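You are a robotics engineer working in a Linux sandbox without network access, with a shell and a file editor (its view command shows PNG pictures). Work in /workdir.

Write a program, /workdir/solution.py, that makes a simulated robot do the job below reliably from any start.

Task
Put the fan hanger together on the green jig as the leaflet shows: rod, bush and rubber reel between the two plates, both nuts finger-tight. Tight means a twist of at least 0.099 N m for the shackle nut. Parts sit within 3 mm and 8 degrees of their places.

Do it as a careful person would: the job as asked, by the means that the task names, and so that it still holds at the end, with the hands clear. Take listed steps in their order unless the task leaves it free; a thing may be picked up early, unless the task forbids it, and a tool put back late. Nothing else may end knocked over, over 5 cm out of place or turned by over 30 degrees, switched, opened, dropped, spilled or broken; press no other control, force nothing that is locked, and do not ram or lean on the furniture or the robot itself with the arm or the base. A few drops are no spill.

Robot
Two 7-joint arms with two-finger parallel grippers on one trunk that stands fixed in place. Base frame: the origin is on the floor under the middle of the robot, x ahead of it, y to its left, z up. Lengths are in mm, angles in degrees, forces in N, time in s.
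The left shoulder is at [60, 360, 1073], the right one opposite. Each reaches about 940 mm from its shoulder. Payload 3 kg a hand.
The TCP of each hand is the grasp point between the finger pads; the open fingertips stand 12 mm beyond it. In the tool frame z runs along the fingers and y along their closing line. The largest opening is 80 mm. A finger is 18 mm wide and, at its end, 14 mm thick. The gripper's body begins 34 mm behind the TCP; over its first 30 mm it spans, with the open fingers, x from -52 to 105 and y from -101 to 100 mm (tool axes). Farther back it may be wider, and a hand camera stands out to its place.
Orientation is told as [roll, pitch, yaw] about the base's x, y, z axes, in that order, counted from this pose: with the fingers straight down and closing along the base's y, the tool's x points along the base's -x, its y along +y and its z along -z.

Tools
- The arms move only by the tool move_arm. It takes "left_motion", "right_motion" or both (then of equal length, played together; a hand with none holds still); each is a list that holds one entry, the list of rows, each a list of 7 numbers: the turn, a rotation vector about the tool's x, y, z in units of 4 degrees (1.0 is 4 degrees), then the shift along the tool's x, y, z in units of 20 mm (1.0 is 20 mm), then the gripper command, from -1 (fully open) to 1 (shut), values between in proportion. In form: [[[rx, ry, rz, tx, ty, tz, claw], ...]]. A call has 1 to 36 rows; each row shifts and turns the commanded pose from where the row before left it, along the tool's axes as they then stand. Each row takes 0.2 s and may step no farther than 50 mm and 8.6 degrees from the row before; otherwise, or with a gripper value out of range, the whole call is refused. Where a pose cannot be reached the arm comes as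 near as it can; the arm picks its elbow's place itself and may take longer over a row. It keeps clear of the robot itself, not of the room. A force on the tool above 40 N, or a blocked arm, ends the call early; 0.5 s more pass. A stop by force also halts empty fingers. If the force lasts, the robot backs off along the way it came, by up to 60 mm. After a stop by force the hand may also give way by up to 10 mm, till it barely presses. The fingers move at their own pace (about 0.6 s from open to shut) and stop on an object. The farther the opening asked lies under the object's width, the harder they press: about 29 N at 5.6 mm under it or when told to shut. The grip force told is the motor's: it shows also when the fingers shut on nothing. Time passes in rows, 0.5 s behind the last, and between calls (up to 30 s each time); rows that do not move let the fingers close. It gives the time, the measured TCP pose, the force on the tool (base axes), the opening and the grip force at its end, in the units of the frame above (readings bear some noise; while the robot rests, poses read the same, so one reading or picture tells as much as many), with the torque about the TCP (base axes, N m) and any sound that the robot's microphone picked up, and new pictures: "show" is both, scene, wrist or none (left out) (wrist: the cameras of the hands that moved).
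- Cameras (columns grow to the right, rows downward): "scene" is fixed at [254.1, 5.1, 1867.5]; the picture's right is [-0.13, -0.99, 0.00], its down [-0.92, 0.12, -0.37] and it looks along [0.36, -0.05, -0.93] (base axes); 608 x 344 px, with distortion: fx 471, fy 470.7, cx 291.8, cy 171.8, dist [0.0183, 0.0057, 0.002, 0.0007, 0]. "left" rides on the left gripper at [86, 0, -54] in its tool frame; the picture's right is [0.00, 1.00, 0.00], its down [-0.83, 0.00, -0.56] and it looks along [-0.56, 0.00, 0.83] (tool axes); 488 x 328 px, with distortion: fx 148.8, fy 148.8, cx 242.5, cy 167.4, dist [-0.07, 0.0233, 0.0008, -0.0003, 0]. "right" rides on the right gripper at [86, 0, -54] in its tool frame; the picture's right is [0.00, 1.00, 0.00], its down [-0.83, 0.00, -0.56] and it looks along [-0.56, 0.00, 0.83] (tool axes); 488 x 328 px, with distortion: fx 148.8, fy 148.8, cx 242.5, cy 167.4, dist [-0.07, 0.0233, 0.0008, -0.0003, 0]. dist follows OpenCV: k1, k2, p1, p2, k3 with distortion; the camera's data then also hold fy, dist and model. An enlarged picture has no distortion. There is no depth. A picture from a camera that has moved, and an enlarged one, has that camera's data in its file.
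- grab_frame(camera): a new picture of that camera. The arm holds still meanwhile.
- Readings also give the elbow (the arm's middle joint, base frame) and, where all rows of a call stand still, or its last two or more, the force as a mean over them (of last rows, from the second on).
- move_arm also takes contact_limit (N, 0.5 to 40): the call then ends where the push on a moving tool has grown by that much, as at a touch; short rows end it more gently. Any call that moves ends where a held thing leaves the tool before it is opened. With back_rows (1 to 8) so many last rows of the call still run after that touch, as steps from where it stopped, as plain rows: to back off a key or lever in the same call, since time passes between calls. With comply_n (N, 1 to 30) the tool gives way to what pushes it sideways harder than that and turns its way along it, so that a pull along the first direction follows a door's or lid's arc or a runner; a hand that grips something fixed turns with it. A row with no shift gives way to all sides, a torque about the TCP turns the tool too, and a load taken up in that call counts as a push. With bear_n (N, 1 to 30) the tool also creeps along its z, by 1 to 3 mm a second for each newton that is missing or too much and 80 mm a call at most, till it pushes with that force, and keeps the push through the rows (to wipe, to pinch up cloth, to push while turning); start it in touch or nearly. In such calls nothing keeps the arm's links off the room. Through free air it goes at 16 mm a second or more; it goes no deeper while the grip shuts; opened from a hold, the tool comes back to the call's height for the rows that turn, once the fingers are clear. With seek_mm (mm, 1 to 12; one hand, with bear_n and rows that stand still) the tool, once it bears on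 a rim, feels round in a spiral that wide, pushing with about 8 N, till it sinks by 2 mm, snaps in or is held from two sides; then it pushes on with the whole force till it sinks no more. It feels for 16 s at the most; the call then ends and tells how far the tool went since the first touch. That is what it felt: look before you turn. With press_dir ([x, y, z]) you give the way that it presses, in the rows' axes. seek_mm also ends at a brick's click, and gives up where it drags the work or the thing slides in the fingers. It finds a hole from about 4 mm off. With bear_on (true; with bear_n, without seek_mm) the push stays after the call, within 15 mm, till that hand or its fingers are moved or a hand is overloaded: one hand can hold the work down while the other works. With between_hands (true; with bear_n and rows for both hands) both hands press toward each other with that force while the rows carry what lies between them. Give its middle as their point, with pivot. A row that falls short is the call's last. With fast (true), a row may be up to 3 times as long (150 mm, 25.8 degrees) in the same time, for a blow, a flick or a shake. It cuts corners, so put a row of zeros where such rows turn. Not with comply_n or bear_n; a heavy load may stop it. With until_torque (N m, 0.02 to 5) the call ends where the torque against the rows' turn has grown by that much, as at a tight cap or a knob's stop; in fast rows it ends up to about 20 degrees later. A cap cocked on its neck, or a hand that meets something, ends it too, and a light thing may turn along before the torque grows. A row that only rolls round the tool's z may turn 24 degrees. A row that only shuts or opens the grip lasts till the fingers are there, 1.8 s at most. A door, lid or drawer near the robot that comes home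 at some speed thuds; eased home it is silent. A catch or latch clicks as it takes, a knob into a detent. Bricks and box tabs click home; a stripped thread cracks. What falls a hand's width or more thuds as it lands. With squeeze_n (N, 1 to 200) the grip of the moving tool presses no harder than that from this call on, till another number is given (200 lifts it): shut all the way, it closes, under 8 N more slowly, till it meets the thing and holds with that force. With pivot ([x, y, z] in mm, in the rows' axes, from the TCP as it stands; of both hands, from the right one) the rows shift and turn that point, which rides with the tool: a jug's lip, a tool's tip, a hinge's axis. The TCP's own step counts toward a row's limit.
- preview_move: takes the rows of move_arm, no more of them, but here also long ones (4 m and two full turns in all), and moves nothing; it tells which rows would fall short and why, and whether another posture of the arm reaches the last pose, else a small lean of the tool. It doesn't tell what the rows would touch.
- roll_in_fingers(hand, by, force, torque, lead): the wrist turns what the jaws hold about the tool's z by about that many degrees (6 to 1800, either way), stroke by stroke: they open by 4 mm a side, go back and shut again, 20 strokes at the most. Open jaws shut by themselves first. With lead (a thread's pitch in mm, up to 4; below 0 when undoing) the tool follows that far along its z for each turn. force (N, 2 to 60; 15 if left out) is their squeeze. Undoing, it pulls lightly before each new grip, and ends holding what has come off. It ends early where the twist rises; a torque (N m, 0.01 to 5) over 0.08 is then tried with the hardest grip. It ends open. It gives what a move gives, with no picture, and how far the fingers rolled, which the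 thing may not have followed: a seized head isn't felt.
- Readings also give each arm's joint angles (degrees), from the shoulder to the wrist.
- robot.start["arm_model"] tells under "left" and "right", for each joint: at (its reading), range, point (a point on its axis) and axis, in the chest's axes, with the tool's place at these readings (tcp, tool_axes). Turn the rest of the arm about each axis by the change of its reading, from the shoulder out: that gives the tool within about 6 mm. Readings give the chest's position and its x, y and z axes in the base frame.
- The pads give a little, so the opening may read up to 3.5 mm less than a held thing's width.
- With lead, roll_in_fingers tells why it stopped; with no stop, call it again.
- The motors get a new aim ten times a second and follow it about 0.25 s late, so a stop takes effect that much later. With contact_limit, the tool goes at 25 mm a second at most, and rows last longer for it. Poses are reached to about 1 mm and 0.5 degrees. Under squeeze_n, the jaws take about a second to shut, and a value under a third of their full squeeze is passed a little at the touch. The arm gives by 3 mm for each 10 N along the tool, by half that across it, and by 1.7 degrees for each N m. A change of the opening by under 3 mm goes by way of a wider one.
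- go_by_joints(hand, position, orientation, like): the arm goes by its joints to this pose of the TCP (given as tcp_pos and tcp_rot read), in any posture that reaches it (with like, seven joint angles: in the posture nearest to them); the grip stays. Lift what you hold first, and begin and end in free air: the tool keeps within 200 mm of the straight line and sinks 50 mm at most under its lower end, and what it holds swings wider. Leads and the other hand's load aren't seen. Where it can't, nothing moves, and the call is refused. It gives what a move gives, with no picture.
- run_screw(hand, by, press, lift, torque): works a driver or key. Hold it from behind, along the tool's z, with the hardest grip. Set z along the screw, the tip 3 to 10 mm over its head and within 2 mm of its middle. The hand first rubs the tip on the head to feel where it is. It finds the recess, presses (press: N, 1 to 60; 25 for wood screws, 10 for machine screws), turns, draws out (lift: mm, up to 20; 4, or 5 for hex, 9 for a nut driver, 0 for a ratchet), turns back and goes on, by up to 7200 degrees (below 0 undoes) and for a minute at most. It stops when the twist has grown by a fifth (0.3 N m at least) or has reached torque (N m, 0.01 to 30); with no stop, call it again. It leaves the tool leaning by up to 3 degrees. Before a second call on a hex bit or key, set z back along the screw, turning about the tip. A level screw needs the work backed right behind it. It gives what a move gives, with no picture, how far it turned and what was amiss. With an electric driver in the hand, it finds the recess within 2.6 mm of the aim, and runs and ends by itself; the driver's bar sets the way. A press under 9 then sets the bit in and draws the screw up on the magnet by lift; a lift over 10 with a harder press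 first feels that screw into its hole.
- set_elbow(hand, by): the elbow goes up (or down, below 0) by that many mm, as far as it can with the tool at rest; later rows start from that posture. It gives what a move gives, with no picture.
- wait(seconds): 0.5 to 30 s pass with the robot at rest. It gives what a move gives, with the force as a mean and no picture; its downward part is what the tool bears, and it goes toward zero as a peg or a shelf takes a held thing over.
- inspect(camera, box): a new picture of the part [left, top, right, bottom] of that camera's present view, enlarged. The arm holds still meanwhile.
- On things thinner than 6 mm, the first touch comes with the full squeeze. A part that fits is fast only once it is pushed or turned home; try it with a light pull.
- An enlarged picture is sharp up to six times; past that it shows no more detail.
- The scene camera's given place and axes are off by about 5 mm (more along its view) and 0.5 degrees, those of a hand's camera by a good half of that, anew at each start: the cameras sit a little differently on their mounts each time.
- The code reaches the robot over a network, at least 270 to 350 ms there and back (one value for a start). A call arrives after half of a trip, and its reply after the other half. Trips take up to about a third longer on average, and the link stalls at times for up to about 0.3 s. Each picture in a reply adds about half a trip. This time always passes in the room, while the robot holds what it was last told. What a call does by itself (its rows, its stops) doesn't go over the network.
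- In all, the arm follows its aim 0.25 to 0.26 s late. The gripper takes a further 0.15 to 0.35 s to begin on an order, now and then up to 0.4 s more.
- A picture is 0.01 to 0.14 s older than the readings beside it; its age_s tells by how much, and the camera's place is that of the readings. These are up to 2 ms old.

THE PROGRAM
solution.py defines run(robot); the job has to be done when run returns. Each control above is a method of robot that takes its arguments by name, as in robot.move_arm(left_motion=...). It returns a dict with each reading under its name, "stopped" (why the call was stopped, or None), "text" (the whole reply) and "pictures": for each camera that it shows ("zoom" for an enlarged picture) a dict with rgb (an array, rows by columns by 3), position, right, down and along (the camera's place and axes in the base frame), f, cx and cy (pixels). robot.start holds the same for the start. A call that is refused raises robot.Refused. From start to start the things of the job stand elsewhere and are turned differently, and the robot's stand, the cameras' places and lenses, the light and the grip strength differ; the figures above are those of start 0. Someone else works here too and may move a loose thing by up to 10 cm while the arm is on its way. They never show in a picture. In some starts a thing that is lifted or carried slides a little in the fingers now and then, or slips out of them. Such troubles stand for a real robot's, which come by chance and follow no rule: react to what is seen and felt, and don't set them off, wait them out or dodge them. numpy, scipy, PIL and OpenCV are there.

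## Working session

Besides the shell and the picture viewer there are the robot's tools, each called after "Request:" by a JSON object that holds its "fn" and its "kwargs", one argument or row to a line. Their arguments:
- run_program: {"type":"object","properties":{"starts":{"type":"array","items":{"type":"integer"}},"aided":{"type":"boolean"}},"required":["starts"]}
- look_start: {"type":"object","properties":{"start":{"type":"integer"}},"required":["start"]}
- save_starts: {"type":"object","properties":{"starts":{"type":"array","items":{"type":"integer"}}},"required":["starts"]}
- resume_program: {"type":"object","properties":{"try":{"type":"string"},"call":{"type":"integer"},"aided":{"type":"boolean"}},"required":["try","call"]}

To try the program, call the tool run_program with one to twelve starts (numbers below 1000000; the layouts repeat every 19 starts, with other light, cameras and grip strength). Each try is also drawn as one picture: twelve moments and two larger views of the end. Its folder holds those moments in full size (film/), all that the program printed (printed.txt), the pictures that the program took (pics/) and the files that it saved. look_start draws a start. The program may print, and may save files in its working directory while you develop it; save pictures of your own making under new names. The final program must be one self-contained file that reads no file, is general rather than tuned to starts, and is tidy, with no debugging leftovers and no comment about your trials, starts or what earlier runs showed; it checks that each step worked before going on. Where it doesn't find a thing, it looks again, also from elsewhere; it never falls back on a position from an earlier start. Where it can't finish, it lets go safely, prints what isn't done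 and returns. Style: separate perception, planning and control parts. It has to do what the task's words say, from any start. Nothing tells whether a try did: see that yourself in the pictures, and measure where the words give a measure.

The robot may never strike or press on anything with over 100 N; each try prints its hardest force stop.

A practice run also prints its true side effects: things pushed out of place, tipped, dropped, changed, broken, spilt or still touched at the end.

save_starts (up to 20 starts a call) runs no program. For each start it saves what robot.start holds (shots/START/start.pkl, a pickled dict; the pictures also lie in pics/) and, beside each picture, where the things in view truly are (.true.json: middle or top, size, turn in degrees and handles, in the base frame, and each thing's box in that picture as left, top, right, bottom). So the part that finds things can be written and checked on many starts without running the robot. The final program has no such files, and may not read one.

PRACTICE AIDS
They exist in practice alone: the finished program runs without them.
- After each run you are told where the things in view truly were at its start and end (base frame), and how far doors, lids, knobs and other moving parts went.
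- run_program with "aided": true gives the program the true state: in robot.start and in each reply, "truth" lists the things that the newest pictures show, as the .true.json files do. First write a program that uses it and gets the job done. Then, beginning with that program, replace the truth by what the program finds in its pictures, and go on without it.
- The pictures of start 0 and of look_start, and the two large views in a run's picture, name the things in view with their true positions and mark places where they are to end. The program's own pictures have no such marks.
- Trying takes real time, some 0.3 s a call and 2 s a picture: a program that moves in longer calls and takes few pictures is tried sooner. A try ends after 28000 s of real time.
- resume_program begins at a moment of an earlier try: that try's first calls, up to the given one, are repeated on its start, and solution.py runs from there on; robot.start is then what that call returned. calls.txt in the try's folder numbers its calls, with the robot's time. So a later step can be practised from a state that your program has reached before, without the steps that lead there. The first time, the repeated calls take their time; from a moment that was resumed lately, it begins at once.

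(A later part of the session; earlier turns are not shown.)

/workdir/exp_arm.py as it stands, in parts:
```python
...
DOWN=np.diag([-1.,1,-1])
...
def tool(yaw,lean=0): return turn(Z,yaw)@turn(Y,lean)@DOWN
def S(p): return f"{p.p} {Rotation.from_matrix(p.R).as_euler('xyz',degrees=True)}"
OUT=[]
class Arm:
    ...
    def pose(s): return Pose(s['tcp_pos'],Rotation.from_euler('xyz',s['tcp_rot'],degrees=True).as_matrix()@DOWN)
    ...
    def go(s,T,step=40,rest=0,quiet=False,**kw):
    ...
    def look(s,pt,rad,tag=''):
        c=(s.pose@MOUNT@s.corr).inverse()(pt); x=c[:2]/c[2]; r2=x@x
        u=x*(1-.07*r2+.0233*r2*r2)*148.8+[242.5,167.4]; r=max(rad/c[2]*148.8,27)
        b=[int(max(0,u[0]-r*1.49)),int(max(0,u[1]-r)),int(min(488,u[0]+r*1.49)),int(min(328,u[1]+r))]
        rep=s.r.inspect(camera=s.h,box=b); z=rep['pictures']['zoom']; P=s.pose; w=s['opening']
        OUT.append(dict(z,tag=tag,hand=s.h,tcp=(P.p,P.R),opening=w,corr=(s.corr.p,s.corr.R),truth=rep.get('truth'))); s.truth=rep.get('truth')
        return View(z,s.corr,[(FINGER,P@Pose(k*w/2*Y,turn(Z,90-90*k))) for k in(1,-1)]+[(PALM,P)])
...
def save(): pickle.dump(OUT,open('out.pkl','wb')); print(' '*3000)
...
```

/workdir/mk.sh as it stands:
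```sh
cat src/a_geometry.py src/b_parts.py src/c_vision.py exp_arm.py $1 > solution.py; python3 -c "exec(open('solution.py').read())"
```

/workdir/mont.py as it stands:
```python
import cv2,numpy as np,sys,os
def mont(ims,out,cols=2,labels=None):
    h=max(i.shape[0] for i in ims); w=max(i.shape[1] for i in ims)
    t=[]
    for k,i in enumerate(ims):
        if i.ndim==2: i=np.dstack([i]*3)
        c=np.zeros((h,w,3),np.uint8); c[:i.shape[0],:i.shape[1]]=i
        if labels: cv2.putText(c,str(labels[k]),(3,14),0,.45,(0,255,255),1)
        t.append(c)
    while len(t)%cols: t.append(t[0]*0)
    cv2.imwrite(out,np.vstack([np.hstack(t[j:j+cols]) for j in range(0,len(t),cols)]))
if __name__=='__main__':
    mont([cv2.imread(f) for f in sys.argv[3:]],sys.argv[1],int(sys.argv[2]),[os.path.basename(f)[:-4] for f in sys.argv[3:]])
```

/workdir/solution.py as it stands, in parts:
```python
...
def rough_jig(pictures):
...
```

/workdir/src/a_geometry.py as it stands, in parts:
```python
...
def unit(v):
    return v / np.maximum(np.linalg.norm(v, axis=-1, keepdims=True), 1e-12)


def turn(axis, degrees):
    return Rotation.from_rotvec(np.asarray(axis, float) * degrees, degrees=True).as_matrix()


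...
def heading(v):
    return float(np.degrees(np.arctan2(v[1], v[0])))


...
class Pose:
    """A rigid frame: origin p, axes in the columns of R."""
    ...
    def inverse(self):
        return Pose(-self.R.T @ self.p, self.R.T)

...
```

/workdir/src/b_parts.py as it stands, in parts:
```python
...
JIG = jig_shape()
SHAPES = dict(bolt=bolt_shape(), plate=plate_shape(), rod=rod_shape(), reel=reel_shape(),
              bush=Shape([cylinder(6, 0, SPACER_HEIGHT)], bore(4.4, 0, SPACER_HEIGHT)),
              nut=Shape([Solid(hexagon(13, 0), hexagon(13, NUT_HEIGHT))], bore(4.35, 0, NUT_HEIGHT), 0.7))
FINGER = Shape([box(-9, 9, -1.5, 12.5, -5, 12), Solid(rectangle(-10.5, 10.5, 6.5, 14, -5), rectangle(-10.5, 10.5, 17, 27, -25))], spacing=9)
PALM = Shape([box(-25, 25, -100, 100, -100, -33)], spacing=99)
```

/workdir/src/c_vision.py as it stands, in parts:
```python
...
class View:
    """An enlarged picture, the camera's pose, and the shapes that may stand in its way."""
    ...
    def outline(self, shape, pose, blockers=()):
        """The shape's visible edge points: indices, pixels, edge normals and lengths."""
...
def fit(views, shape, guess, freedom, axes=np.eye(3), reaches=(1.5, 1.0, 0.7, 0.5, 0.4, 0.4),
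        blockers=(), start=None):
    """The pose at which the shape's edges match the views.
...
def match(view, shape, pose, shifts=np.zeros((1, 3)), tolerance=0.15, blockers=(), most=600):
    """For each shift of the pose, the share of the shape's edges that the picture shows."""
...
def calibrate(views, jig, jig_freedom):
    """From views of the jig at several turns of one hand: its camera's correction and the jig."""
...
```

View /workdir/v/surv.png

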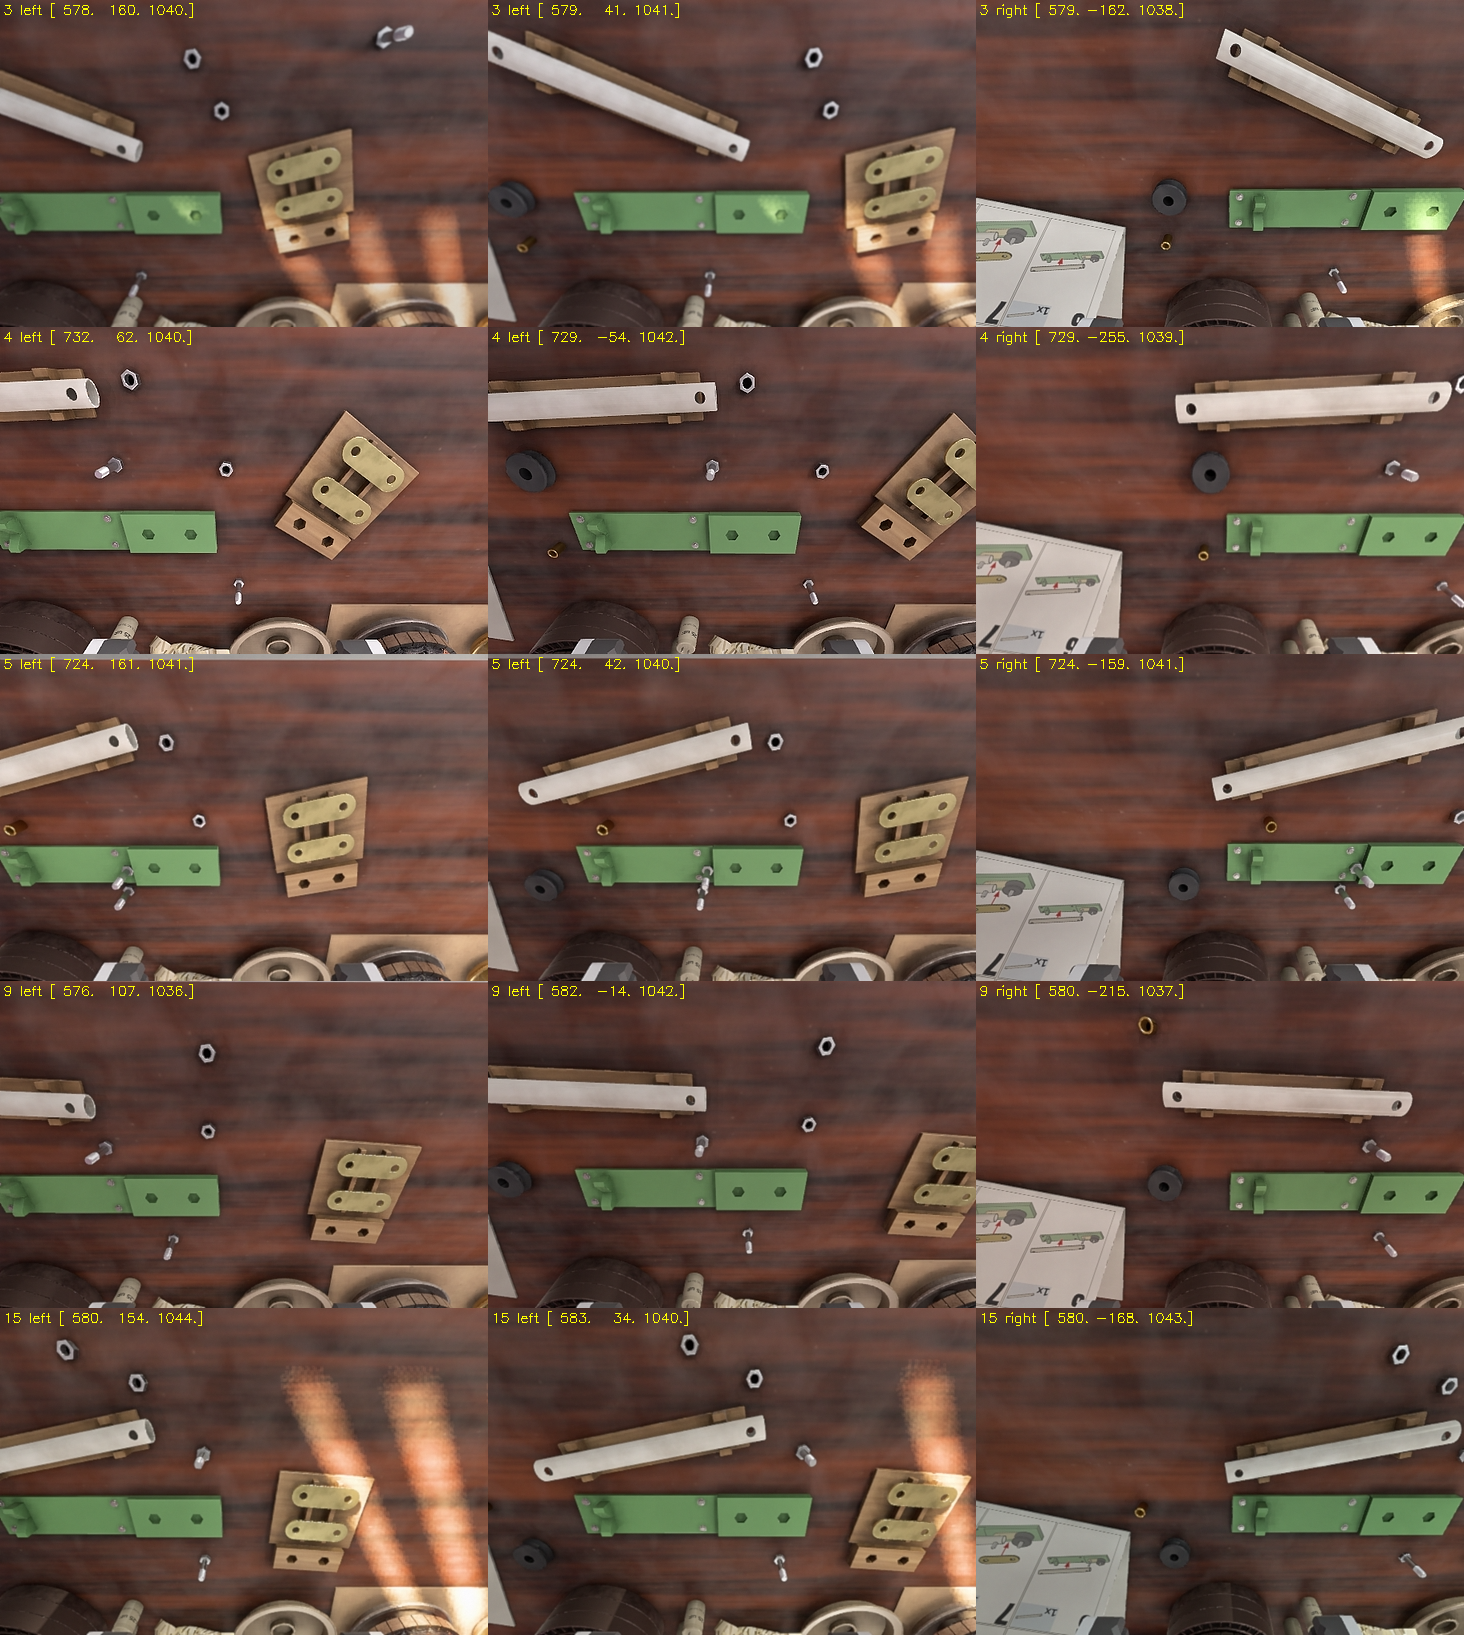

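```bash
cd /workdir && cat > t8.py <<'E'
import json,glob,numpy as np,pickle
L={}
for s in range(19):
    th={}
    for f in glob.glob(f'shots/{s}/pics/*.true.json')+glob.glob(f'shots/{s+19}/pics/*.true.json')+glob.glob(f'shots/{s+38}/pics/*.true.json'):
        t=json.load(open(f)); t=t['things'] if isinstance(t,dict) else t
        for x in t:
            c=x.get('centre') or x.get('top')
            if c is None: continue
            if not any(k[0]==x['name'] and np.abs(np.array(k[1])-c).max()<4 for k in th): th[(x['name'],tuple(c))]=x
    L[s]=list(th.values())
pickle.dump(L,open('layouts.pkl','wb'))
for x in L[0]: print({k:v for k,v in x.items() if k in('name','centre','size','yaw','tilt','foot_top_z')})
for s in L:
    j=[x for x in L[s] if 'jig' in x['name']][0]; J=np.array(j['centre'][:2])+[0,58]
    print(s,J,' '.join(f"{x['name'].split()[-1]}{(np.array(x['centre'][:2])-J).astype(int).tolist()}".replace(' ','') for x in sorted(L[s],key=lambda x:x['name']) if x['name'].split()[-1] in('bolt','nut','bush','reel','rod','board')))
E
python3 t8.py; ls shots/4/pics
```

```text
{'name': 'white down rod', 'centre': [600.0, 36.0, 826.0], 'size': [230.0, 21.0, 21.0], 'yaw': -82.0, 'tilt': 0, 'foot_top_z': [815.0, 836.0]}
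{'name': 'shackle bolt', 'centre': [676.0, 225.0, 822.0], 'size': [15.0, 13.0, 44.0], 'yaw': -107.0, 'tilt': 0, 'foot_top_z': [800.0, 844.0]}
{'name': 'shackle plate', 'centre': [697.0, 352.0, 817.0], 'size': [78.0, 26.0, 3.0], 'yaw': -52.0, 'tilt': 0, 'foot_top_z': [816.0, 819.0]}
{'name': 'shackle bolt', 'centre': [579.0, 390.0, 822.0], 'size': [15.0, 13.0, 44.0], 'yaw': -8.0, 'tilt': 0, 'foot_top_z': [800.0, 844.0]}
{'name': 'shackle plate', 'centre': [662.0, 324.0, 817.0], 'size': [78.0, 26.0, 3.0], 'yaw': -52.0, 'tilt': 0, 'foot_top_z': [816.0, 819.0]}
{'name': 'brass reel bush', 'centre': [675.0, -104.0, 810.0], 'size': [12.0, 12.0, 21.0], 'yaw': -116.0, 'tilt': 0, 'foot_top_z': [800.0, 821.0]}
{'name': 'rubber hanger reel', 'centre': [799.0, -133.0, 810.0], 'size': [40.0, 38.0, 21.0], 'yaw': -105.0, 'tilt': 0, 'foot_top_z': [800.0, 821.0]}
{'name': 'shackle nut', 'centre': [650.0, 192.0, 804.0], 'size': [13.0, 15.0, 9.0], 'yaw': 98.0, 'tilt': 0, 'foot_top_z': [800.0, 809.0]}
{'name': 'shackle nut', 'centre': [599.0, 214.0, 804.0], 'size': [13.0, 15.0, 9.0], 'yaw': 83.0, 'tilt': 0, 'foot_top_z': [800.0, 809.0]}
{'name': 'wooden rod rest', 'centre': [600.0, 36.0, 812.0], 'size': [200.0, 38.0, 24.0], 'yaw': -82.0, 'tilt': 0, 'foot_top_z': [800.0, 824.0]}
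{'name': 'wooden parts board', 'centre': [696.0, 351.0, 808.0], 'size': [110.0, 131.0, 16.0], 'yaw': -52.0, 'tilt': 0, 'foot_top_z': [800.0, 816.0]}
{'name': 'hanger leaflet', 'centre': [808.0, -414.0, 933.0], 'size': [420.0, 193.0, 265.0], 'yaw': -104.0, 'tilt': 0, 'foot_top_z': [800.0, 1065.0]}
{'name': 'burnt stator', 'centre': [945.0, -65.0, 919.0], 'size': [152.0, 152.0, 145.0], 'yaw': 90.0, 'tilt': 0, 'foot_top_z': [846.0, 991.0]}
{'name': 'scorched rotor ring', 'centre': [945.0, -65.0, 865.0], 'size': [172.0, 172.0, 26.0], 'yaw': 110.0, 'tilt': 0, 'foot_top_z': [852.0, 878.0]}
{'name': 'scorched rotor ring', 'centre': [945.0, -65.0, 839.0], 'size': [172.0, 172.0, 26.0], 'yaw': 100.0, 'tilt': 0, 'foot_top_z': [826.0, 852.0]}
000_left.json
000_left.png
000_left.true.json
000_right.json
000_right.png
000_right.true.json
000_scene.json
000_scene.png
000_scene.true.jsonTraceback (most recent call last):
  File "/workdir/t8.py", line 15, in <module>
    j=[x for x in L[s] if 'jig' in x['name']][0]; J=np.array(j['centre'][:2])+[0,58]
      ~~~~~~~~~~~~~~~~~~~~~~~~~~~~~~~~~~~~~~~^^^
IndexError: list index out of range
```

```bash
cd /workdir && python3 - <<'E'
import pickle,cv2
from mont import mont
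ims=[]
for s in (0,4,8):
    p=pickle.load(open(f'shots/{s}/start.pkl','rb'))
    print(s,p['left_tcp_pos'],p['right_tcp_pos'],p['left_tcp_rot'],p['right_tcp_rot'])
    ims+=[cv2.resize(p['pictures'][k]['rgb'][...,::-1],None,fx=1.3,fy=1.3) for k in('scene','right')]
mont(ims[:4],'v/a.png',2)
print(p['pictures']['left'].keys(), p.keys())
import glob,numpy as np
P=[pickle.load(open(f,'rb')) for f in glob.glob('shots/*/start.pkl')]
for k in ('left_tcp_pos','right_tcp_pos','left_tcp_rot','right_tcp_rot','chest position'):
    a=np.array([p[k] for p in P]); print(k,a.min(0),a.max(0))
print(P[0]['arm_model']['left'])
E
```

```text
0 [508.1, 361.4, 1144.0] [405.8, -62.1, 1114.6] [0.0, 0.0, 0.0] [0.0, 0.0, 0.0]
4 [560.9, 170.6, 1065.4] [558.3, -233.3, 1069.7] [0.0, 0.0, 0.0] [0.0, 0.0, 0.0]
8 [467.6, 264.8, 1104.5] [543.2, -202.3, 1087.6] [0.0, 0.0, 0.0] [0.0, 0.0, 0.0]
dict_keys(['position', 'right', 'down', 'along', 'f', 'cx', 'cy', 'fy', 'dist', 'model', 'age_s', 'rgb']) dict_keys(['stopped', 'text', 'time_s', 'left_tcp_pos', 'left_tcp_rot', 'left_force', 'left_ft_torque', 'left_opening', 'left_finger_force', 'left_joint angles', 'left_elbow', 'right_tcp_pos', 'right_tcp_rot', 'right_force', 'right_ft_torque', 'right_opening', 'right_finger_force', 'right_joint angles', 'right_elbow', 'chest position', 'chest axes', 'pictures', 'arm_model'])
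left_tcp_pos [ 467.6  150.4 1043.1] [ 646.8  382.8 1144. ]
right_tcp_pos [ 405.8 -339.7 1049.4] [ 687.1  -51.4 1151.8]
left_tcp_rot [0. 0. 0.] [0.  0.  0.1]
right_tcp_rot [-0.1 -0.1  0. ] [0.  0.  0.1]
chest position [-2.0000e-01 -2.0000e-01  1.0727e+03] [2.0000e-01 3.0000e-01 1.0732e+03]
{'at': [5.82, -20.92, 8.17, 140.32, 3.35, 60.45, 11.83], 'range': [[-164.0, 164.0], [-99.0, 99.0], [-164.0, 164.0], [6.0, 174.0], [-164.0, 164.0], [-33.0, 179.0], [-209.0, 119.0]], 'point': [[60.0, 360.0, 0.0], [60.0, 360.0, 0.0], [-52.2, 371.4, 295.2], [22.5, 352.0, 324.3], [388.2, 270.7, 206.6], [388.2, 270.7, 206.6], [474.4, 252.7, 99.6]], 'axis': [[0.0, 0.0, -1.0], [0.1014, 0.9948, 0.0], [0.3552, -0.0362, -0.9341], [0.2324, 0.9713, 0.0507], [-0.8515, 0.178, 0.4933], [0.2046, 0.9789, 0.0], [0.0, 0.0, 1.0]], 'slides': [False, False, False, False, False, False, False], 'tcp': [474.3, 252.7, -0.4], 'tool_axes': [[-1.0, -0.0004, 0.0], [-0.0004, 1.0, 0.0], [0.0, 0.0, -1.0]]}
```

View /workdir/v/a.png

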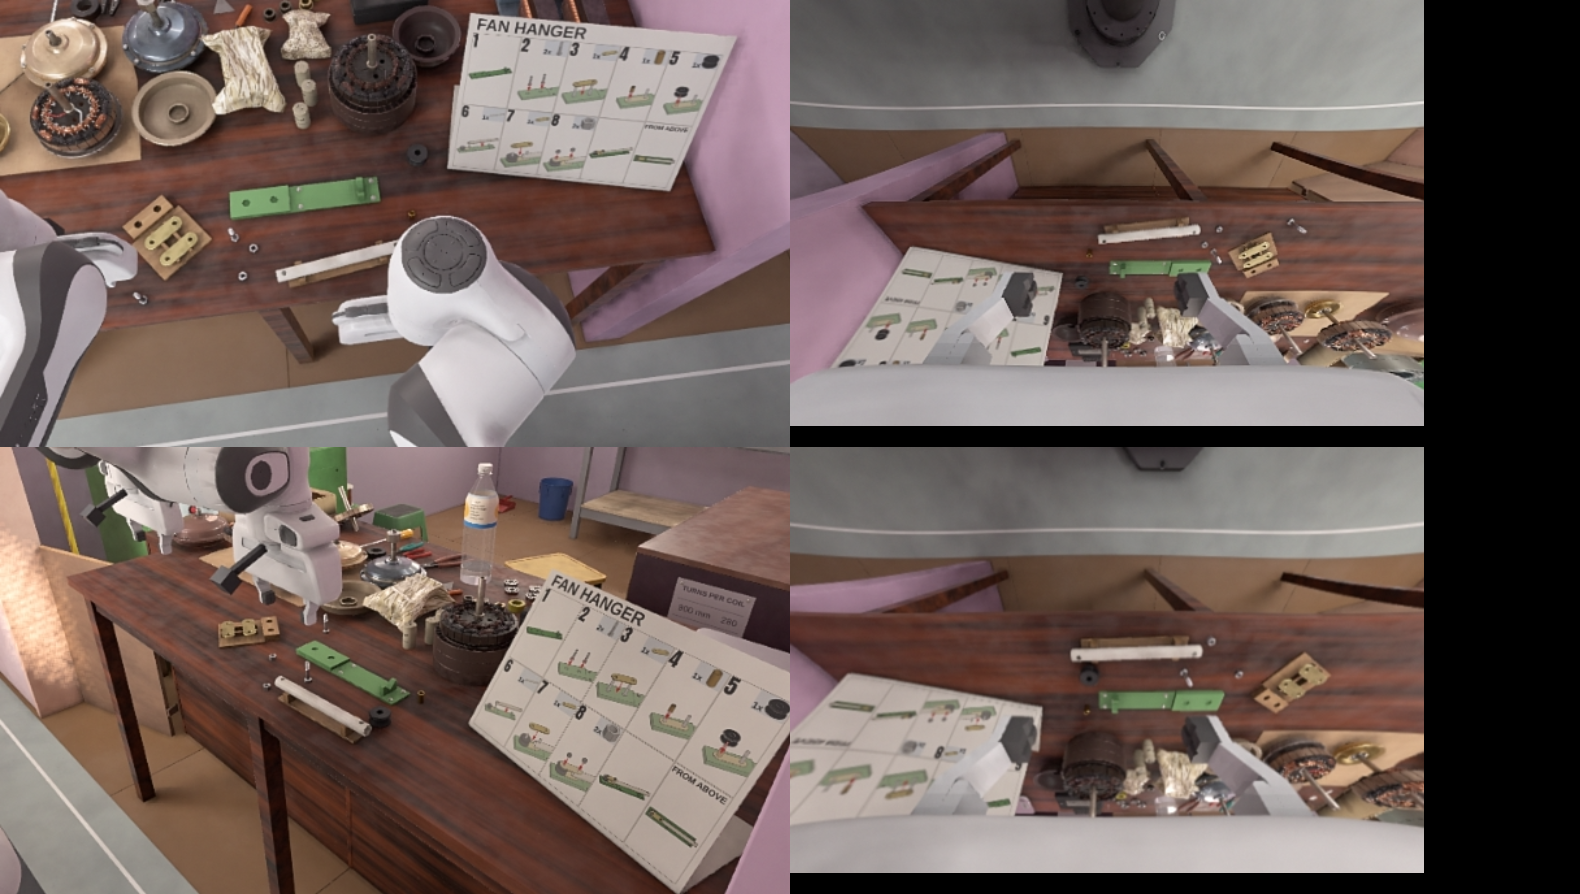

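```bash
cd /workdir && cat > t8.py <<'E'
import pickle,numpy as np
exec(open('solution.py').read())
L=pickle.load(open('layouts.pkl','rb')); JJ={}
for s in L:
    J=rough_jig(pickle.load(open(f'shots/{s}/start.pkl','rb'))['pictures']).p[:2]
    J=np.round((J-[40,48])/50)*50+[40,48]; JJ[s]=J
    print(s,J,' '.join(f"{x['name'].split()[-1]}{(np.array(x['centre'][:2])-J).astype(int).tolist()}".replace(' ','') for x in sorted(L[s],key=lambda x:x['name']) if x['name'].split()[-1] in('bolt','nut','bush','reel','rod','board')))
pickle.dump(JJ,open('jigs.pkl','wb'))
seen={}
for s in L:
    for x in L[s]:
        if x['name'].split()[-1] not in('bolt','nut','bush','reel','rod','board','plate','rest'):
            d=tuple((np.array(x['centre'][:2])-JJ[s]).round(-1).astype(int).tolist())
            if d[0]<300 and abs(d[1])<600: seen[(x['name'],d)]=(x['size'],x.get('foot_top_z'))
for k,v in seen.items(): print(k,v)
E
python3 t8.py
```

```text
0 [740. 148.] bush[-65,-252] reel[59,-281] bolt[-64,77] bolt[-161,242] nut[-90,44] nut[-141,66] rod[-140,-112] board[-44,203]
1 [590.  -2.] bush[-62,-153] reel[42,-268] bolt[-145,62] bolt[44,111] nut[-76,98] nut[-96,30] rod[-131,-144] board[7,218]
2 [690.  48.] bush[-108,-348] reel[1,-285] bolt[-99,34] bolt[-143,-45] nut[-56,79] nut[-70,116] rod[-79,-115] board[-80,248]
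3 [640.  48.] bush[44,-281] reel[-20,-270] bolt[-172,235] bolt[105,-41] nut[-115,90] nut[-157,65] rod[-122,-102] board[-20,186]
4 [790. -52.] bush[22,-227] reel[-76,-216] bolt[82,111] bolt[-80,-21] nut[-76,98] nut[-154,14] rod[-139,-129] board[-46,227]
5 [790.  48.] bush[-52,-151] reel[27,-254] bolt[40,-45] bolt[5,-36] nut[-60,63] nut[-138,38] rod[-118,-101] board[-31,205]
6 [690.  -2.] bush[-153,-168] reel[55,-267] bolt[-110,283] bolt[-160,237] nut[-161,79] nut[-99,31] rod[-74,-124] board[3,172]
7 [690.  -2.] bush[-62,-215] reel[62,-238] bolt[-67,54] bolt[-90,287] nut[-95,99] nut[-144,36] rod[-147,-160] board[20,238]
8 [790.  48.] bush[-73,-200] reel[56,-266] bolt[-4,91] bolt[76,-29] nut[-150,102] nut[-61,117] rod[-136,-190] board[-83,246]
9 [640.  -2.] bush[-167,-274] reel[-16,-277] bolt[70,15] bolt[-60,-42] nut[-150,80] nut[-79,75] rod[-111,-149] board[-1,254]
10 [740.  -2.] bush[-31,-264] reel[16,-286] bolt[-141,9] bolt[7,-42] nut[-18,145] nut[-65,132] rod[-77,-97] board[-55,237]
11 [790.  98.] bush[-123,-331] reel[-130,-278] bolt[38,212] bolt[-169,80] nut[-83,73] nut[-27,112] rod[-100,-134] board[-85,197]
12 [740. -52.] bush[-129,-271] reel[17,-247] bolt[-144,-106] bolt[-171,45] nut[-82,22] rod[-80,-144] board[8,254]
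13 [690.  98.] bush[-78,-271] reel[38,-269] bolt[36,160] bolt[-50,130] nut[-27,182] nut[-102,40] rod[-159,-152] board[-117,233]
14 [790.  98.] bush[-140,-320] reel[16,-248] bolt[18,206] bolt[18,95] nut[-141,-30] nut[-116,57] rod[-86,-141] board[-88,189]
15 [640.  48.] bush[-11,-311] reel[56,-276] bolt[-75,65] bolt[70,55] nut[-141,10] nut[-166,-48] rod[-82,-94] board[12,201]
16 [740.  48.] bush[-124,-297] reel[13,-266] bolt[-76,60] bolt[35,346] nut[-126,83] rod[-115,-112] board[-9,179]
17 [640.  48.] bush[-155,-259] reel[15,-260] bolt[63,39] bolt[-164,46] nut[-97,121] nut[-126,63] rod[-79,-126] board[-27,227]
18 [640. 148.] bush[-153,-288] reel[44,-279] bolt[-90,90] bolt[-166,169] nut[-59,30] nut[-132,38] rod[-127,-110] board[-47,191]
('hanger leaflet', (70, -560)) ([420.0, 193.0, 265.0], [800.0, 1065.0])
('burnt stator', (200, -210)) ([152.0, 152.0, 145.0], [846.0, 991.0])
('scorched rotor ring', (200, -210)) ([172.0, 172.0, 26.0], [800.0, 826.0])
('spent capacitor', (160, -70)) ([28.0, 28.0, 55.0], [800.0, 855.0])
('spent capacitor', (220, -90)) ([28.0, 28.0, 55.0], [800.0, 855.0])
('wound stator', (210, 360)) ([152.0, 152.0, 145.0], [807.0, 952.0])
('beige motor cover', (210, 180)) ([168.0, 160.0, 34.0], [800.0, 834.0])
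('grey motor cover', (210, 360)) ([164.0, 156.0, 30.0], [803.0, 833.0])
('wound stator', (200, 550)) ([152.0, 152.0, 145.0], [807.0, 952.0])
```

```bash
cd /workdir && cat > e7.py <<'E'
def rough_jig(pictures):
    xs,ys=np.meshgrid(np.arange(400,1000,2.),np.arange(-500,500,2.),indexing='ij'); G=np.dstack([xs,ys,0*xs+808]); r=[]
    for z in pictures.values():
        v=View(z,Pose()); q=v.camera.inverse()(G.reshape(-1,3))
        uv=cv2.projectPoints(q,np.zeros(3),np.zeros(3),np.array([[z['f'],0,z['cx']],[0,z['fy'],z['cy']],[0,0,1]]),z['dist'])[0].reshape(*G.shape[:2],2).astype(np.float32)
        im=cv2.remap(v.rgb,uv,None,1)
        m=((im[...,1]>1.12*im[...,0])&(im[...,1]>1.12*im[...,2])&(im[...,1]>40)).astype(np.uint8)
        n,l,st,ce=cv2.connectedComponentsWithStats(m)
        if n<2: continue
        k=1+st[1:,4].argmax(); (cx,cy),(a,b),an=cv2.minAreaRect(G[l==k][:,:2].astype(np.float32))
        if max(a,b)>260: r.append((cx,cy+58))
    return Pose([*np.median(r,0),800],turn(Z,-90))
def zoom(a,b,tag):
    rep=a.r.inspect(camera=a.h,box=b); z=rep['pictures']['zoom']; P=a.pose
    OUT.append(dict(z,tag=tag,hand=a.h,tcp=(P.p,P.R),opening=a['opening'],truth=rep.get('truth')))
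def things(name):
    for o in OUT[::-1]:
        t=o['truth']; t=t['things'] if isinstance(t,dict) else t
        for x in t or []:
            if x['name'].endswith(name): return np.array(x['centre'])
def run(robot):
    a=Arm(robot,'left'); b=Arm(robot,'right'); J=rough_jig(robot.start['pictures']); print(S(J))
    b.go(Pose([380,-500,1120],DOWN),quiet=1)
    for h,s in((a,1),(b,-1)):
        for k,dy in enumerate((290,225,160,95,30)):
            h.go(Pose([J.p[0]-50-50*(k%2),J.p[1]+s*dy,1060],DOWN),rest=1,quiet=1)
            zoom(h,[100,30,385,221],'wide')
        sh=np.array([60,360*s,890.])
        for x in (-26,30,90,150):
            t=J([x,0,90])
            if np.linalg.norm(t-sh)<790: break
        p=sh+unit(t-sh)*min(770,np.linalg.norm(t-sh)); az=heading(p-sh)
        for roll in (115,0,-115):
            h.go(Pose(p,tool(az+s*(roll-45))),rest=1); h.look(J([x,0,8]),65 if x<0 else 90,'cal')
        if s<0:
            r=things('reel')
            for yaw,d in ((0,-40),(-70,-25)):
                R=tool(yaw); h.go(Pose(r+[0,0,85]-d*R[:,0],R),rest=1); h.look(r,28,'reel')
        h.go(Pose([*h.pose.p[:2]*[.8,1],1000],DOWN),quiet=1)
        h.go(Pose([380,500*s,1120],DOWN))
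    save()
E
sh mk.sh e7.py
```

```text
(no output)
```

Request:
{"fn": "run_program", "kwargs": {
  "starts": [0,3,4,5,7,10,12,15],
  "aided": true
}}

```text
start 0: the program ran to its end; ended at 74 s after 41 calls; force stops 0; side effects: none; picture: runs/013_start0/film.png
truly, at the start (base frame, mm): white down rod middle [600.0, 36.0, 826.0], turned -82.0 degrees; shackle bolt middle [676.0, 225.0, 822.0], turned -107.0 degrees; shackle plate middle [697.0, 352.0, 817.0], turned -52.0 degrees; shackle bolt middle [579.0, 390.0, 822.0], turned -8.0 degrees; shackle plate middle [662.0, 324.0, 817.0], turned -52.0 degrees; brass reel bush middle [675.0, -104.0, 810.0], turned -116.0 degrees; rubber hanger reel middle [799.0, -133.0, 810.0], turned -105.0 degrees; shackle nut middle [650.0, 192.0, 804.0], turned 98.0 degrees; shackle nut middle [599.0, 214.0, 804.0], turned 83.0 degrees; wooden rod rest middle [600.0, 36.0, 812.0], turned -82.0 degrees; wooden parts board middle [696.0, 351.0, 808.0], turned -52.0 degrees
truly, at the end (base frame, mm): white down rod middle [600.0, 36.0, 826.0], turned -82.0 degrees; shackle bolt middle [676.0, 225.0, 822.0], turned -107.0 degrees; shackle plate middle [697.0, 352.0, 817.0], turned -52.0 degrees; shackle bolt middle [579.0, 390.0, 822.0], turned -8.0 degrees; shackle plate middle [662.0, 324.0, 817.0], turned -52.0 degrees; brass reel bush middle [675.0, -104.0, 810.0], turned -116.0 degrees; rubber hanger reel middle [799.0, -133.0, 810.0], turned -105.0 degrees; shackle nut middle [650.0, 192.0, 804.0], turned 98.0 degrees; shackle nut middle [599.0, 214.0, 804.0], turned 83.0 degrees

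start 3: the program ran to its end; ended at 70 s after 41 calls; force stops 0; side effects: none; picture: runs/013_start3/film.png
truly, at the start (base frame, mm): white down rod middle [518.0, -54.0, 826.0], turned -112.0 degrees; shackle bolt middle [468.0, 283.0, 822.0], turned 126.0 degrees; shackle plate middle [621.0, 234.0, 817.0], turned -75.0 degrees; shackle bolt middle [745.0, 7.0, 822.0], turned 103.0 degrees; shackle plate middle [578.0, 223.0, 817.0], turned -75.0 degrees; brass reel bush middle [684.0, -233.0, 810.0], turned -120.0 degrees; rubber hanger reel middle [620.0, -222.0, 810.0], turned -116.0 degrees; shackle nut middle [525.0, 138.0, 804.0], turned 89.0 degrees; shackle nut middle [483.0, 113.0, 804.0], turned -173.0 degrees; wooden parts board middle [620.0, 234.0, 808.0], turned -75.0 degrees; burnt stator middle [845.0, -165.0, 919.0], turned 90.0 degrees; scorched rotor ring middle [845.0, -165.0, 865.0], turned 110.0 degrees; scorched rotor ring middle [845.0, -165.0, 839.0], turned 100.0 degrees; wooden rod rest middle [518.0, -54.0, 812.0], turned -112.0 degrees; scorched rotor ring middle [845.0, -165.0, 813.0], turned 90.0 degrees; spent capacitor middle [805.0, -20.0, 827.0], turned -130.0 degrees
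truly, at the end (base frame, mm): white down rod middle [518.0, -54.0, 826.0], turned -112.0 degrees; shackle bolt middle [468.0, 283.0, 822.0], turned 126.0 degrees; shackle plate middle [621.0, 234.0, 817.0], turned -75.0 degrees; shackle bolt middle [745.0, 7.0, 822.0], turned 103.0 degrees; shackle plate middle [578.0, 223.0, 817.0], turned -75.0 degrees; brass reel bush middle [684.0, -233.0, 810.0], turned -120.0 degrees; rubber hanger reel middle [620.0, -222.0, 810.0], turned -116.0 degrees; shackle nut middle [525.0, 138.0, 804.0], turned 89.0 degrees; shackle nut middle [483.0, 113.0, 804.0], turned -173.0 degrees; hanger leaflet middle [708.0, -514.0, 933.0], turned -104.0 degrees

start 4: the program ran to its end; ended at 78 s after 41 calls; force stops 0; side effects: none; picture: runs/013_start4/film.png
truly, at the start (base frame, mm): white down rod middle [651.0, -181.0, 826.0], turned -88.0 degrees; shackle bolt middle [872.0, 59.0, 822.0], turned -25.0 degrees; shackle plate middle [745.0, 175.0, 817.0], turned -122.0 degrees; shackle bolt middle [710.0, -73.0, 822.0], turned 5.0 degrees; shackle plate middle [707.0, 198.0, 817.0], turned -122.0 degrees; brass reel bush middle [812.0, -279.0, 810.0], turned 142.0 degrees; rubber hanger reel middle [714.0, -268.0, 810.0], turned -71.0 degrees; shackle nut middle [714.0, 46.0, 804.0], turned 110.0 degrees; shackle nut middle [636.0, -38.0, 804.0], turned -145.0 degrees; wooden rod rest middle [651.0, -181.0, 812.0], turned -88.0 degrees; wooden parts board middle [744.0, 175.0, 808.0], turned -122.0 degrees
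truly, at the end (base frame, mm): white down rod middle [651.0, -181.0, 826.0], turned -88.0 degrees; shackle bolt middle [872.0, 59.0, 822.0], turned -25.0 degrees; shackle plate middle [745.0, 175.0, 817.0], turned -122.0 degrees; shackle bolt middle [710.0, -73.0, 822.0], turned 5.0 degrees; shackle plate middle [707.0, 198.0, 817.0], turned -122.0 degrees; brass reel bush middle [812.0, -279.0, 810.0], turned 142.0 degrees; rubber hanger reel middle [714.0, -268.0, 810.0], turned -71.0 degrees; shackle nut middle [636.0, -38.0, 804.0], turned -145.0 degrees

start 5: the program ran to its end; ended at 73 s after 41 calls; force stops 0; side effects: none; picture: runs/013_start5/film.png
truly, at the start (base frame, mm): white down rod middle [672.0, -53.0, 826.0], turned -77.0 degrees; shackle bolt middle [830.0, 3.0, 822.0], turned -165.0 degrees; shackle plate middle [760.0, 253.0, 817.0], turned -78.0 degrees; shackle bolt middle [795.0, 12.0, 827.0], turned -29.0 degrees; shackle plate middle [716.0, 244.0, 817.0], turned -78.0 degrees; brass reel bush middle [738.0, -103.0, 810.0], turned -32.0 degrees; rubber hanger reel middle [817.0, -206.0, 810.0], turned -97.0 degrees; shackle nut middle [730.0, 111.0, 804.0], turned 102.0 degrees; shackle nut middle [652.0, 86.0, 804.0], turned 69.0 degrees; wooden parts board middle [759.0, 253.0, 808.0], turned -78.0 degrees; wooden rod rest middle [672.0, -53.0, 812.0], turned -77.0 degrees
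truly, at the end (base frame, mm): white down rod middle [672.0, -53.0, 826.0], turned -77.0 degrees; shackle bolt middle [830.0, 3.0, 822.0], turned -165.0 degrees; shackle plate middle [760.0, 253.0, 817.0], turned -78.0 degrees; shackle bolt middle [795.0, 12.0, 827.0], turned -29.0 degrees; shackle plate middle [716.0, 244.0, 817.0], turned -78.0 degrees; brass reel bush middle [738.0, -103.0, 810.0], turned -32.0 degrees; rubber hanger reel middle [817.0, -206.0, 810.0], turned -97.0 degrees; shackle nut middle [652.0, 86.0, 804.0], turned 69.0 degrees

start 7: the program ran to its end; ended at 73 s after 41 calls; force stops 0; side effects: none; picture: runs/013_start7/film.png
truly, at the start (base frame, mm): white down rod middle [543.0, -162.0, 826.0], turned -85.0 degrees; shackle bolt middle [623.0, 52.0, 805.0], turned 79.0 degrees; shackle plate middle [712.0, 237.0, 817.0], turned -73.0 degrees; shackle bolt middle [600.0, 285.0, 822.0], turned -4.0 degrees; shackle plate middle [669.0, 223.0, 817.0], turned -73.0 degrees; brass reel bush middle [628.0, -217.0, 810.0], turned -73.0 degrees; rubber hanger reel middle [752.0, -240.0, 810.0], turned 142.0 degrees; shackle nut middle [595.0, 97.0, 804.0], turned -65.0 degrees; shackle nut middle [546.0, 34.0, 804.0], turned -130.0 degrees; wooden rod rest middle [543.0, -162.0, 812.0], turned -85.0 degrees; hanger leaflet middle [758.0, -564.0, 933.0], turned -104.0 degrees; burnt stator middle [895.0, -215.0, 919.0], turned 90.0 degrees; wooden parts board middle [710.0, 236.0, 808.0], turned -73.0 degrees; scorched rotor ring middle [895.0, -215.0, 865.0], turned 110.0 degrees; scorched rotor ring middle [895.0, -215.0, 839.0], turned 100.0 degrees; scorched rotor ring middle [895.0, -215.0, 813.0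], turned 90.0 degrees
truly, at the end (base frame, mm): white down rod middle [543.0, -162.0, 826.0], turned -85.0 degrees; shackle bolt middle [623.0, 52.0, 805.0], turned 79.0 degrees; shackle plate middle [712.0, 237.0, 817.0], turned -73.0 degrees; shackle bolt middle [600.0, 285.0, 822.0], turned -4.0 degrees; shackle plate middle [669.0, 223.0, 817.0], turned -73.0 degrees; brass reel bush middle [628.0, -217.0, 810.0], turned -73.0 degrees; rubber hanger reel middle [752.0, -240.0, 810.0], turned 142.0 degrees; shackle nut middle [595.0, 97.0, 804.0], turned -65.0 degrees; shackle nut middle [546.0, 34.0, 804.0], turned -130.0 degrees; hanger leaflet middle [758.0, -564.0, 933.0], turned -104.0 degrees

start 10: the program ran to its end; ended at 70 s after 41 calls; force stops 0; side effects: none; picture: runs/013_start10/film.png
truly, at the start (base frame, mm): white down rod middle [663.0, -99.0, 826.0], turned -87.0 degrees; shackle bolt middle [599.0, 7.0, 822.0], turned -19.0 degrees; shackle plate middle [686.0, 235.0, 817.0], turned -81.0 degrees; shackle bolt middle [747.0, -44.0, 827.0], turned -40.0 degrees; shackle plate middle [642.0, 228.0, 817.0], turned -81.0 degrees; brass reel bush middle [709.0, -266.0, 810.0], turned 3.0 degrees; rubber hanger reel middle [756.0, -288.0, 810.0], turned -103.0 degrees; shackle nut middle [722.0, 143.0, 804.0], turned 62.0 degrees; shackle nut middle [675.0, 130.0, 804.0], turned 59.0 degrees; wooden parts board middle [685.0, 235.0, 808.0], turned -81.0 degrees; wooden rod rest middle [663.0, -99.0, 812.0], turned -87.0 degrees; wound stator middle [948.0, 358.0, 879.0], turned 100.0 degrees; beige motor cover middle [953.0, 175.0, 817.0], turned 90.0 degrees; grey motor cover middle [948.0, 358.0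, 818.0], turned 90.0 degrees; burnt stator middle [945.0, -215.0, 919.0], turned 90.0 degrees; scorched rotor ring middle [945.0, -215.0, 865.0], turned 110.0 degrees
truly, at the end (base frame, mm): white down rod middle [663.0, -99.0, 826.0], turned -87.0 degrees; shackle bolt middle [599.0, 7.0, 822.0], turned -19.0 degrees; shackle plate middle [686.0, 235.0, 817.0], turned -81.0 degrees; shackle bolt middle [747.0, -44.0, 827.0], turned -40.0 degrees; shackle plate middle [642.0, 228.0, 817.0], turned -81.0 degrees; brass reel bush middle [709.0, -266.0, 810.0], turned 3.0 degrees; rubber hanger reel middle [756.0, -288.0, 810.0], turned -103.0 degrees; shackle nut middle [722.0, 143.0, 804.0], turned 62.0 degrees; shackle nut middle [675.0, 130.0, 804.0], turned 59.0 degrees

start 12: the program ran to its end; ended at 76 s after 41 calls; force stops 0; side effects: none; picture: runs/013_start12/film.png
truly, at the start (base frame, mm): white down rod middle [660.0, -196.0, 826.0], turned -97.0 degrees; shackle bolt middle [596.0, -158.0, 822.0], turned -148.0 degrees; shackle plate middle [749.0, 202.0, 817.0], turned -73.0 degrees; shackle bolt middle [569.0, -7.0, 822.0], turned -146.0 degrees; shackle plate middle [707.0, 189.0, 817.0], turned -73.0 degrees; brass reel bush middle [611.0, -323.0, 810.0], turned 23.0 degrees; rubber hanger reel middle [757.0, -299.0, 810.0], turned 92.0 degrees; shackle nut middle [658.0, -30.0, 804.0], turned -144.0 degrees; wooden rod rest middle [660.0, -196.0, 812.0], turned -97.0 degrees; wooden parts board middle [748.0, 202.0, 808.0], turned -73.0 degrees; hanger leaflet middle [808.0, -615.0, 933.0], turned -104.0 degrees
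truly, at the end (base frame, mm): white down rod middle [660.0, -196.0, 826.0], turned -97.0 degrees; shackle bolt middle [596.0, -158.0, 822.0], turned -148.0 degrees; shackle plate middle [749.0, 202.0, 817.0], turned -73.0 degrees; shackle bolt middle [569.0, -7.0, 822.0], turned -146.0 degrees; shackle plate middle [707.0, 189.0, 817.0], turned -73.0 degrees; brass reel bush middle [611.0, -323.0, 810.0], turned 23.0 degrees; rubber hanger reel middle [757.0, -299.0, 810.0], turned 92.0 degrees; shackle nut middle [658.0, -30.0, 804.0], turned -144.0 degrees

start 15: the program ran to its end; ended at 73 s after 41 calls; force stops 0; side effects: none; picture: runs/013_start15/film.png
truly, at the start (base frame, mm): white down rod middle [558.0, -46.0, 826.0], turned -80.0 degrees; shackle bolt middle [565.0, 113.0, 822.0], turned 169.0 degrees; shackle plate middle [653.0, 249.0, 817.0], turned -94.0 degrees; shackle bolt middle [710.0, 103.0, 822.0], turned 38.0 degrees; shackle plate middle [609.0, 252.0, 817.0], turned -94.0 degrees; brass reel bush middle [629.0, -263.0, 810.0], turned 2.0 degrees; rubber hanger reel middle [696.0, -228.0, 810.0], turned -140.0 degrees; shackle nut middle [499.0, 58.0, 804.0], turned 1.0 degrees; shackle nut middle [474.0, 0.0, 804.0], turned 126.0 degrees; burnt stator middle [845.0, -165.0, 919.0], turned 90.0 degrees; wooden parts board middle [652.0, 249.0, 808.0], turned -94.0 degrees; wooden rod rest middle [558.0, -46.0, 812.0], turned -80.0 degrees; scorched rotor ring middle [845.0, -165.0, 865.0], turned 110.0 degrees; scorched rotor ring middle [845.0, -165.0, 839.0], turned 100.0 degrees; spent capacitor middle [805.0, -20.0, 827.0], turned -130.0 degrees; scorched rotor ring middle [845.0, -165.0,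 813.0], turned 90.0 degrees
truly, at the end (base frame, mm): white down rod middle [558.0, -46.0, 826.0], turned -80.0 degrees; shackle bolt middle [565.0, 113.0, 822.0], turned 169.0 degrees; shackle plate middle [653.0, 249.0, 817.0], turned -94.0 degrees; shackle bolt middle [710.0, 103.0, 822.0], turned 38.0 degrees; shackle plate middle [609.0, 252.0, 817.0], turned -94.0 degrees; brass reel bush middle [629.0, -263.0, 810.0], turned 2.0 degrees; rubber hanger reel middle [696.0, -228.0, 810.0], turned -140.0 degrees; shackle nut middle [499.0, 58.0, 804.0], turned 1.0 degrees; shackle nut middle [474.0, 0.0, 804.0], turned 126.0 degrees; hanger leaflet middle [708.0, -515.0, 933.0], turned -104.0 degrees
```

```bash
cd /workdir && cat > lib.py <<'E'
import pickle,glob,time,os,sys
for f in sorted(glob.glob('/workdir/src/*.py')): exec(compile(open(f).read(),f,'exec'))
from mont import mont
np.set_printoptions(precision=2,suppress=True,linewidth=170)
def S(p): return f"{p.p} {Rotation.from_matrix(p.R).as_euler('xyz',degrees=True)}"
JJ=pickle.load(open('/workdir/jigs.pkl','rb'))
def mkview(z,corr=None):
    P=Pose(*z['tcp']); w=z['opening']
    v=View(z,corr or Pose(),[(FINGER,P@Pose(k*w/2*Y,turn(Z,90-90*k))) for k in(1,-1)]+[(PALM,P)]); v.z=z; return v
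def draw(view,items,blockers=(),k=1):
    im=cv2.resize(view.rgb[...,::-1].astype(np.uint8),None,fx=k,fy=k,interpolation=cv2.INTER_CUBIC)
    for shape,pose in items:
        for u in ((view.outline(shape,pose,blockers)[1]+.5)*k-.5).round().astype(int): im[u[1],u[0]]=(255,255,0)
    return im
def things(z):
    t=z['truth']; return (t['things'] if isinstance(t,dict) else t) or []
E
cat > t9.py <<'E'
from lib import *
ims=[]
for s in (4,7):
    o=pickle.load(open(f'runs/013_start{s}/out.pkl','rb'))
    J=Pose([*JJ[s],800],turn(Z,-90))
    vs=[mkview(z) for z in o if z['hand']=='right' and z['tag']=='cal']
    c,j=calibrate(vs,J,[8,8,2]); print(S(c),S(j),[match(v,JIG,j) for v in vs])
    for z in o:
        if z['tag']=='reel':
            v=mkview(z,c); r=[x for x in things(z) if x['name'].endswith('reel')][0]['centre']
            P=fit([v],SHAPES['reel'],Pose([*r[:2],800]),[3,3,0,0,0,0]); print(S(P),r,match(v,SHAPES['reel'],P))
            im=draw(v,[(SHAPES['reel'],P)]); ims.append((255*(im/255)**.6).astype(np.uint8))
for s in (0,5):
    o=pickle.load(open(f'runs/013_start{s}/out.pkl','rb'))
    J=Pose([*JJ[s],800],turn(Z,-90))
    vs=[mkview(z) for z in o if z['hand']=='right' and z['tag']=='cal']
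    c,j=calibrate(vs,J,[8,8,2]); print(S(c),S(j),[match(v,JIG,j) for v in vs])
    ims+=[draw(v,[(JIG,j)]) for v in vs]
mont(ims[:9],'v/a.png',3)
E
python3 t9.py
```

```text
[-2.3   2.02  1.53] [ 0.06  0.05 -0.24] [790.31 -51.73 800.  ] [  0.     0.   -89.82] [array([0.95]), array([0.94]), array([0.95])]
[ 714.03 -267.93  800.  ] [-0.  0.  0.] [714.0, -268.0, 810.0] [0.54]
[ 714.61 -267.64  800.  ] [0. 0. 0.] [714.0, -268.0, 810.0] [0.6]
[-0.84 -2.6   4.43] [ 0.05 -0.03  0.15] [690.06  -1.54 800.  ] [  0.     0.   -90.37] [array([0.95]), array([0.94]), array([0.95])]
[ 751.56 -239.86  800.  ] [-0.  0.  0.] [752.0, -240.0, 810.0] [0.55]
[ 751.78 -239.92  800.  ] [ 0.  0. -0.] [752.0, -240.0, 810.0] [0.45]
[-0.25 -3.15 -5.09] [-0.68 -0.03  0.03] [739.65 149.82 800.  ] [  0.     0.   -90.05] [array([0.93]), array([0.93]), array([0.91])]
[-0.87  1.5   0.84] [-0.27  0.05  0.  ] [790.84  49.34 800.  ] [  0.     0.   -90.11] [array([0.92]), array([0.88]), array([0.9])]
```

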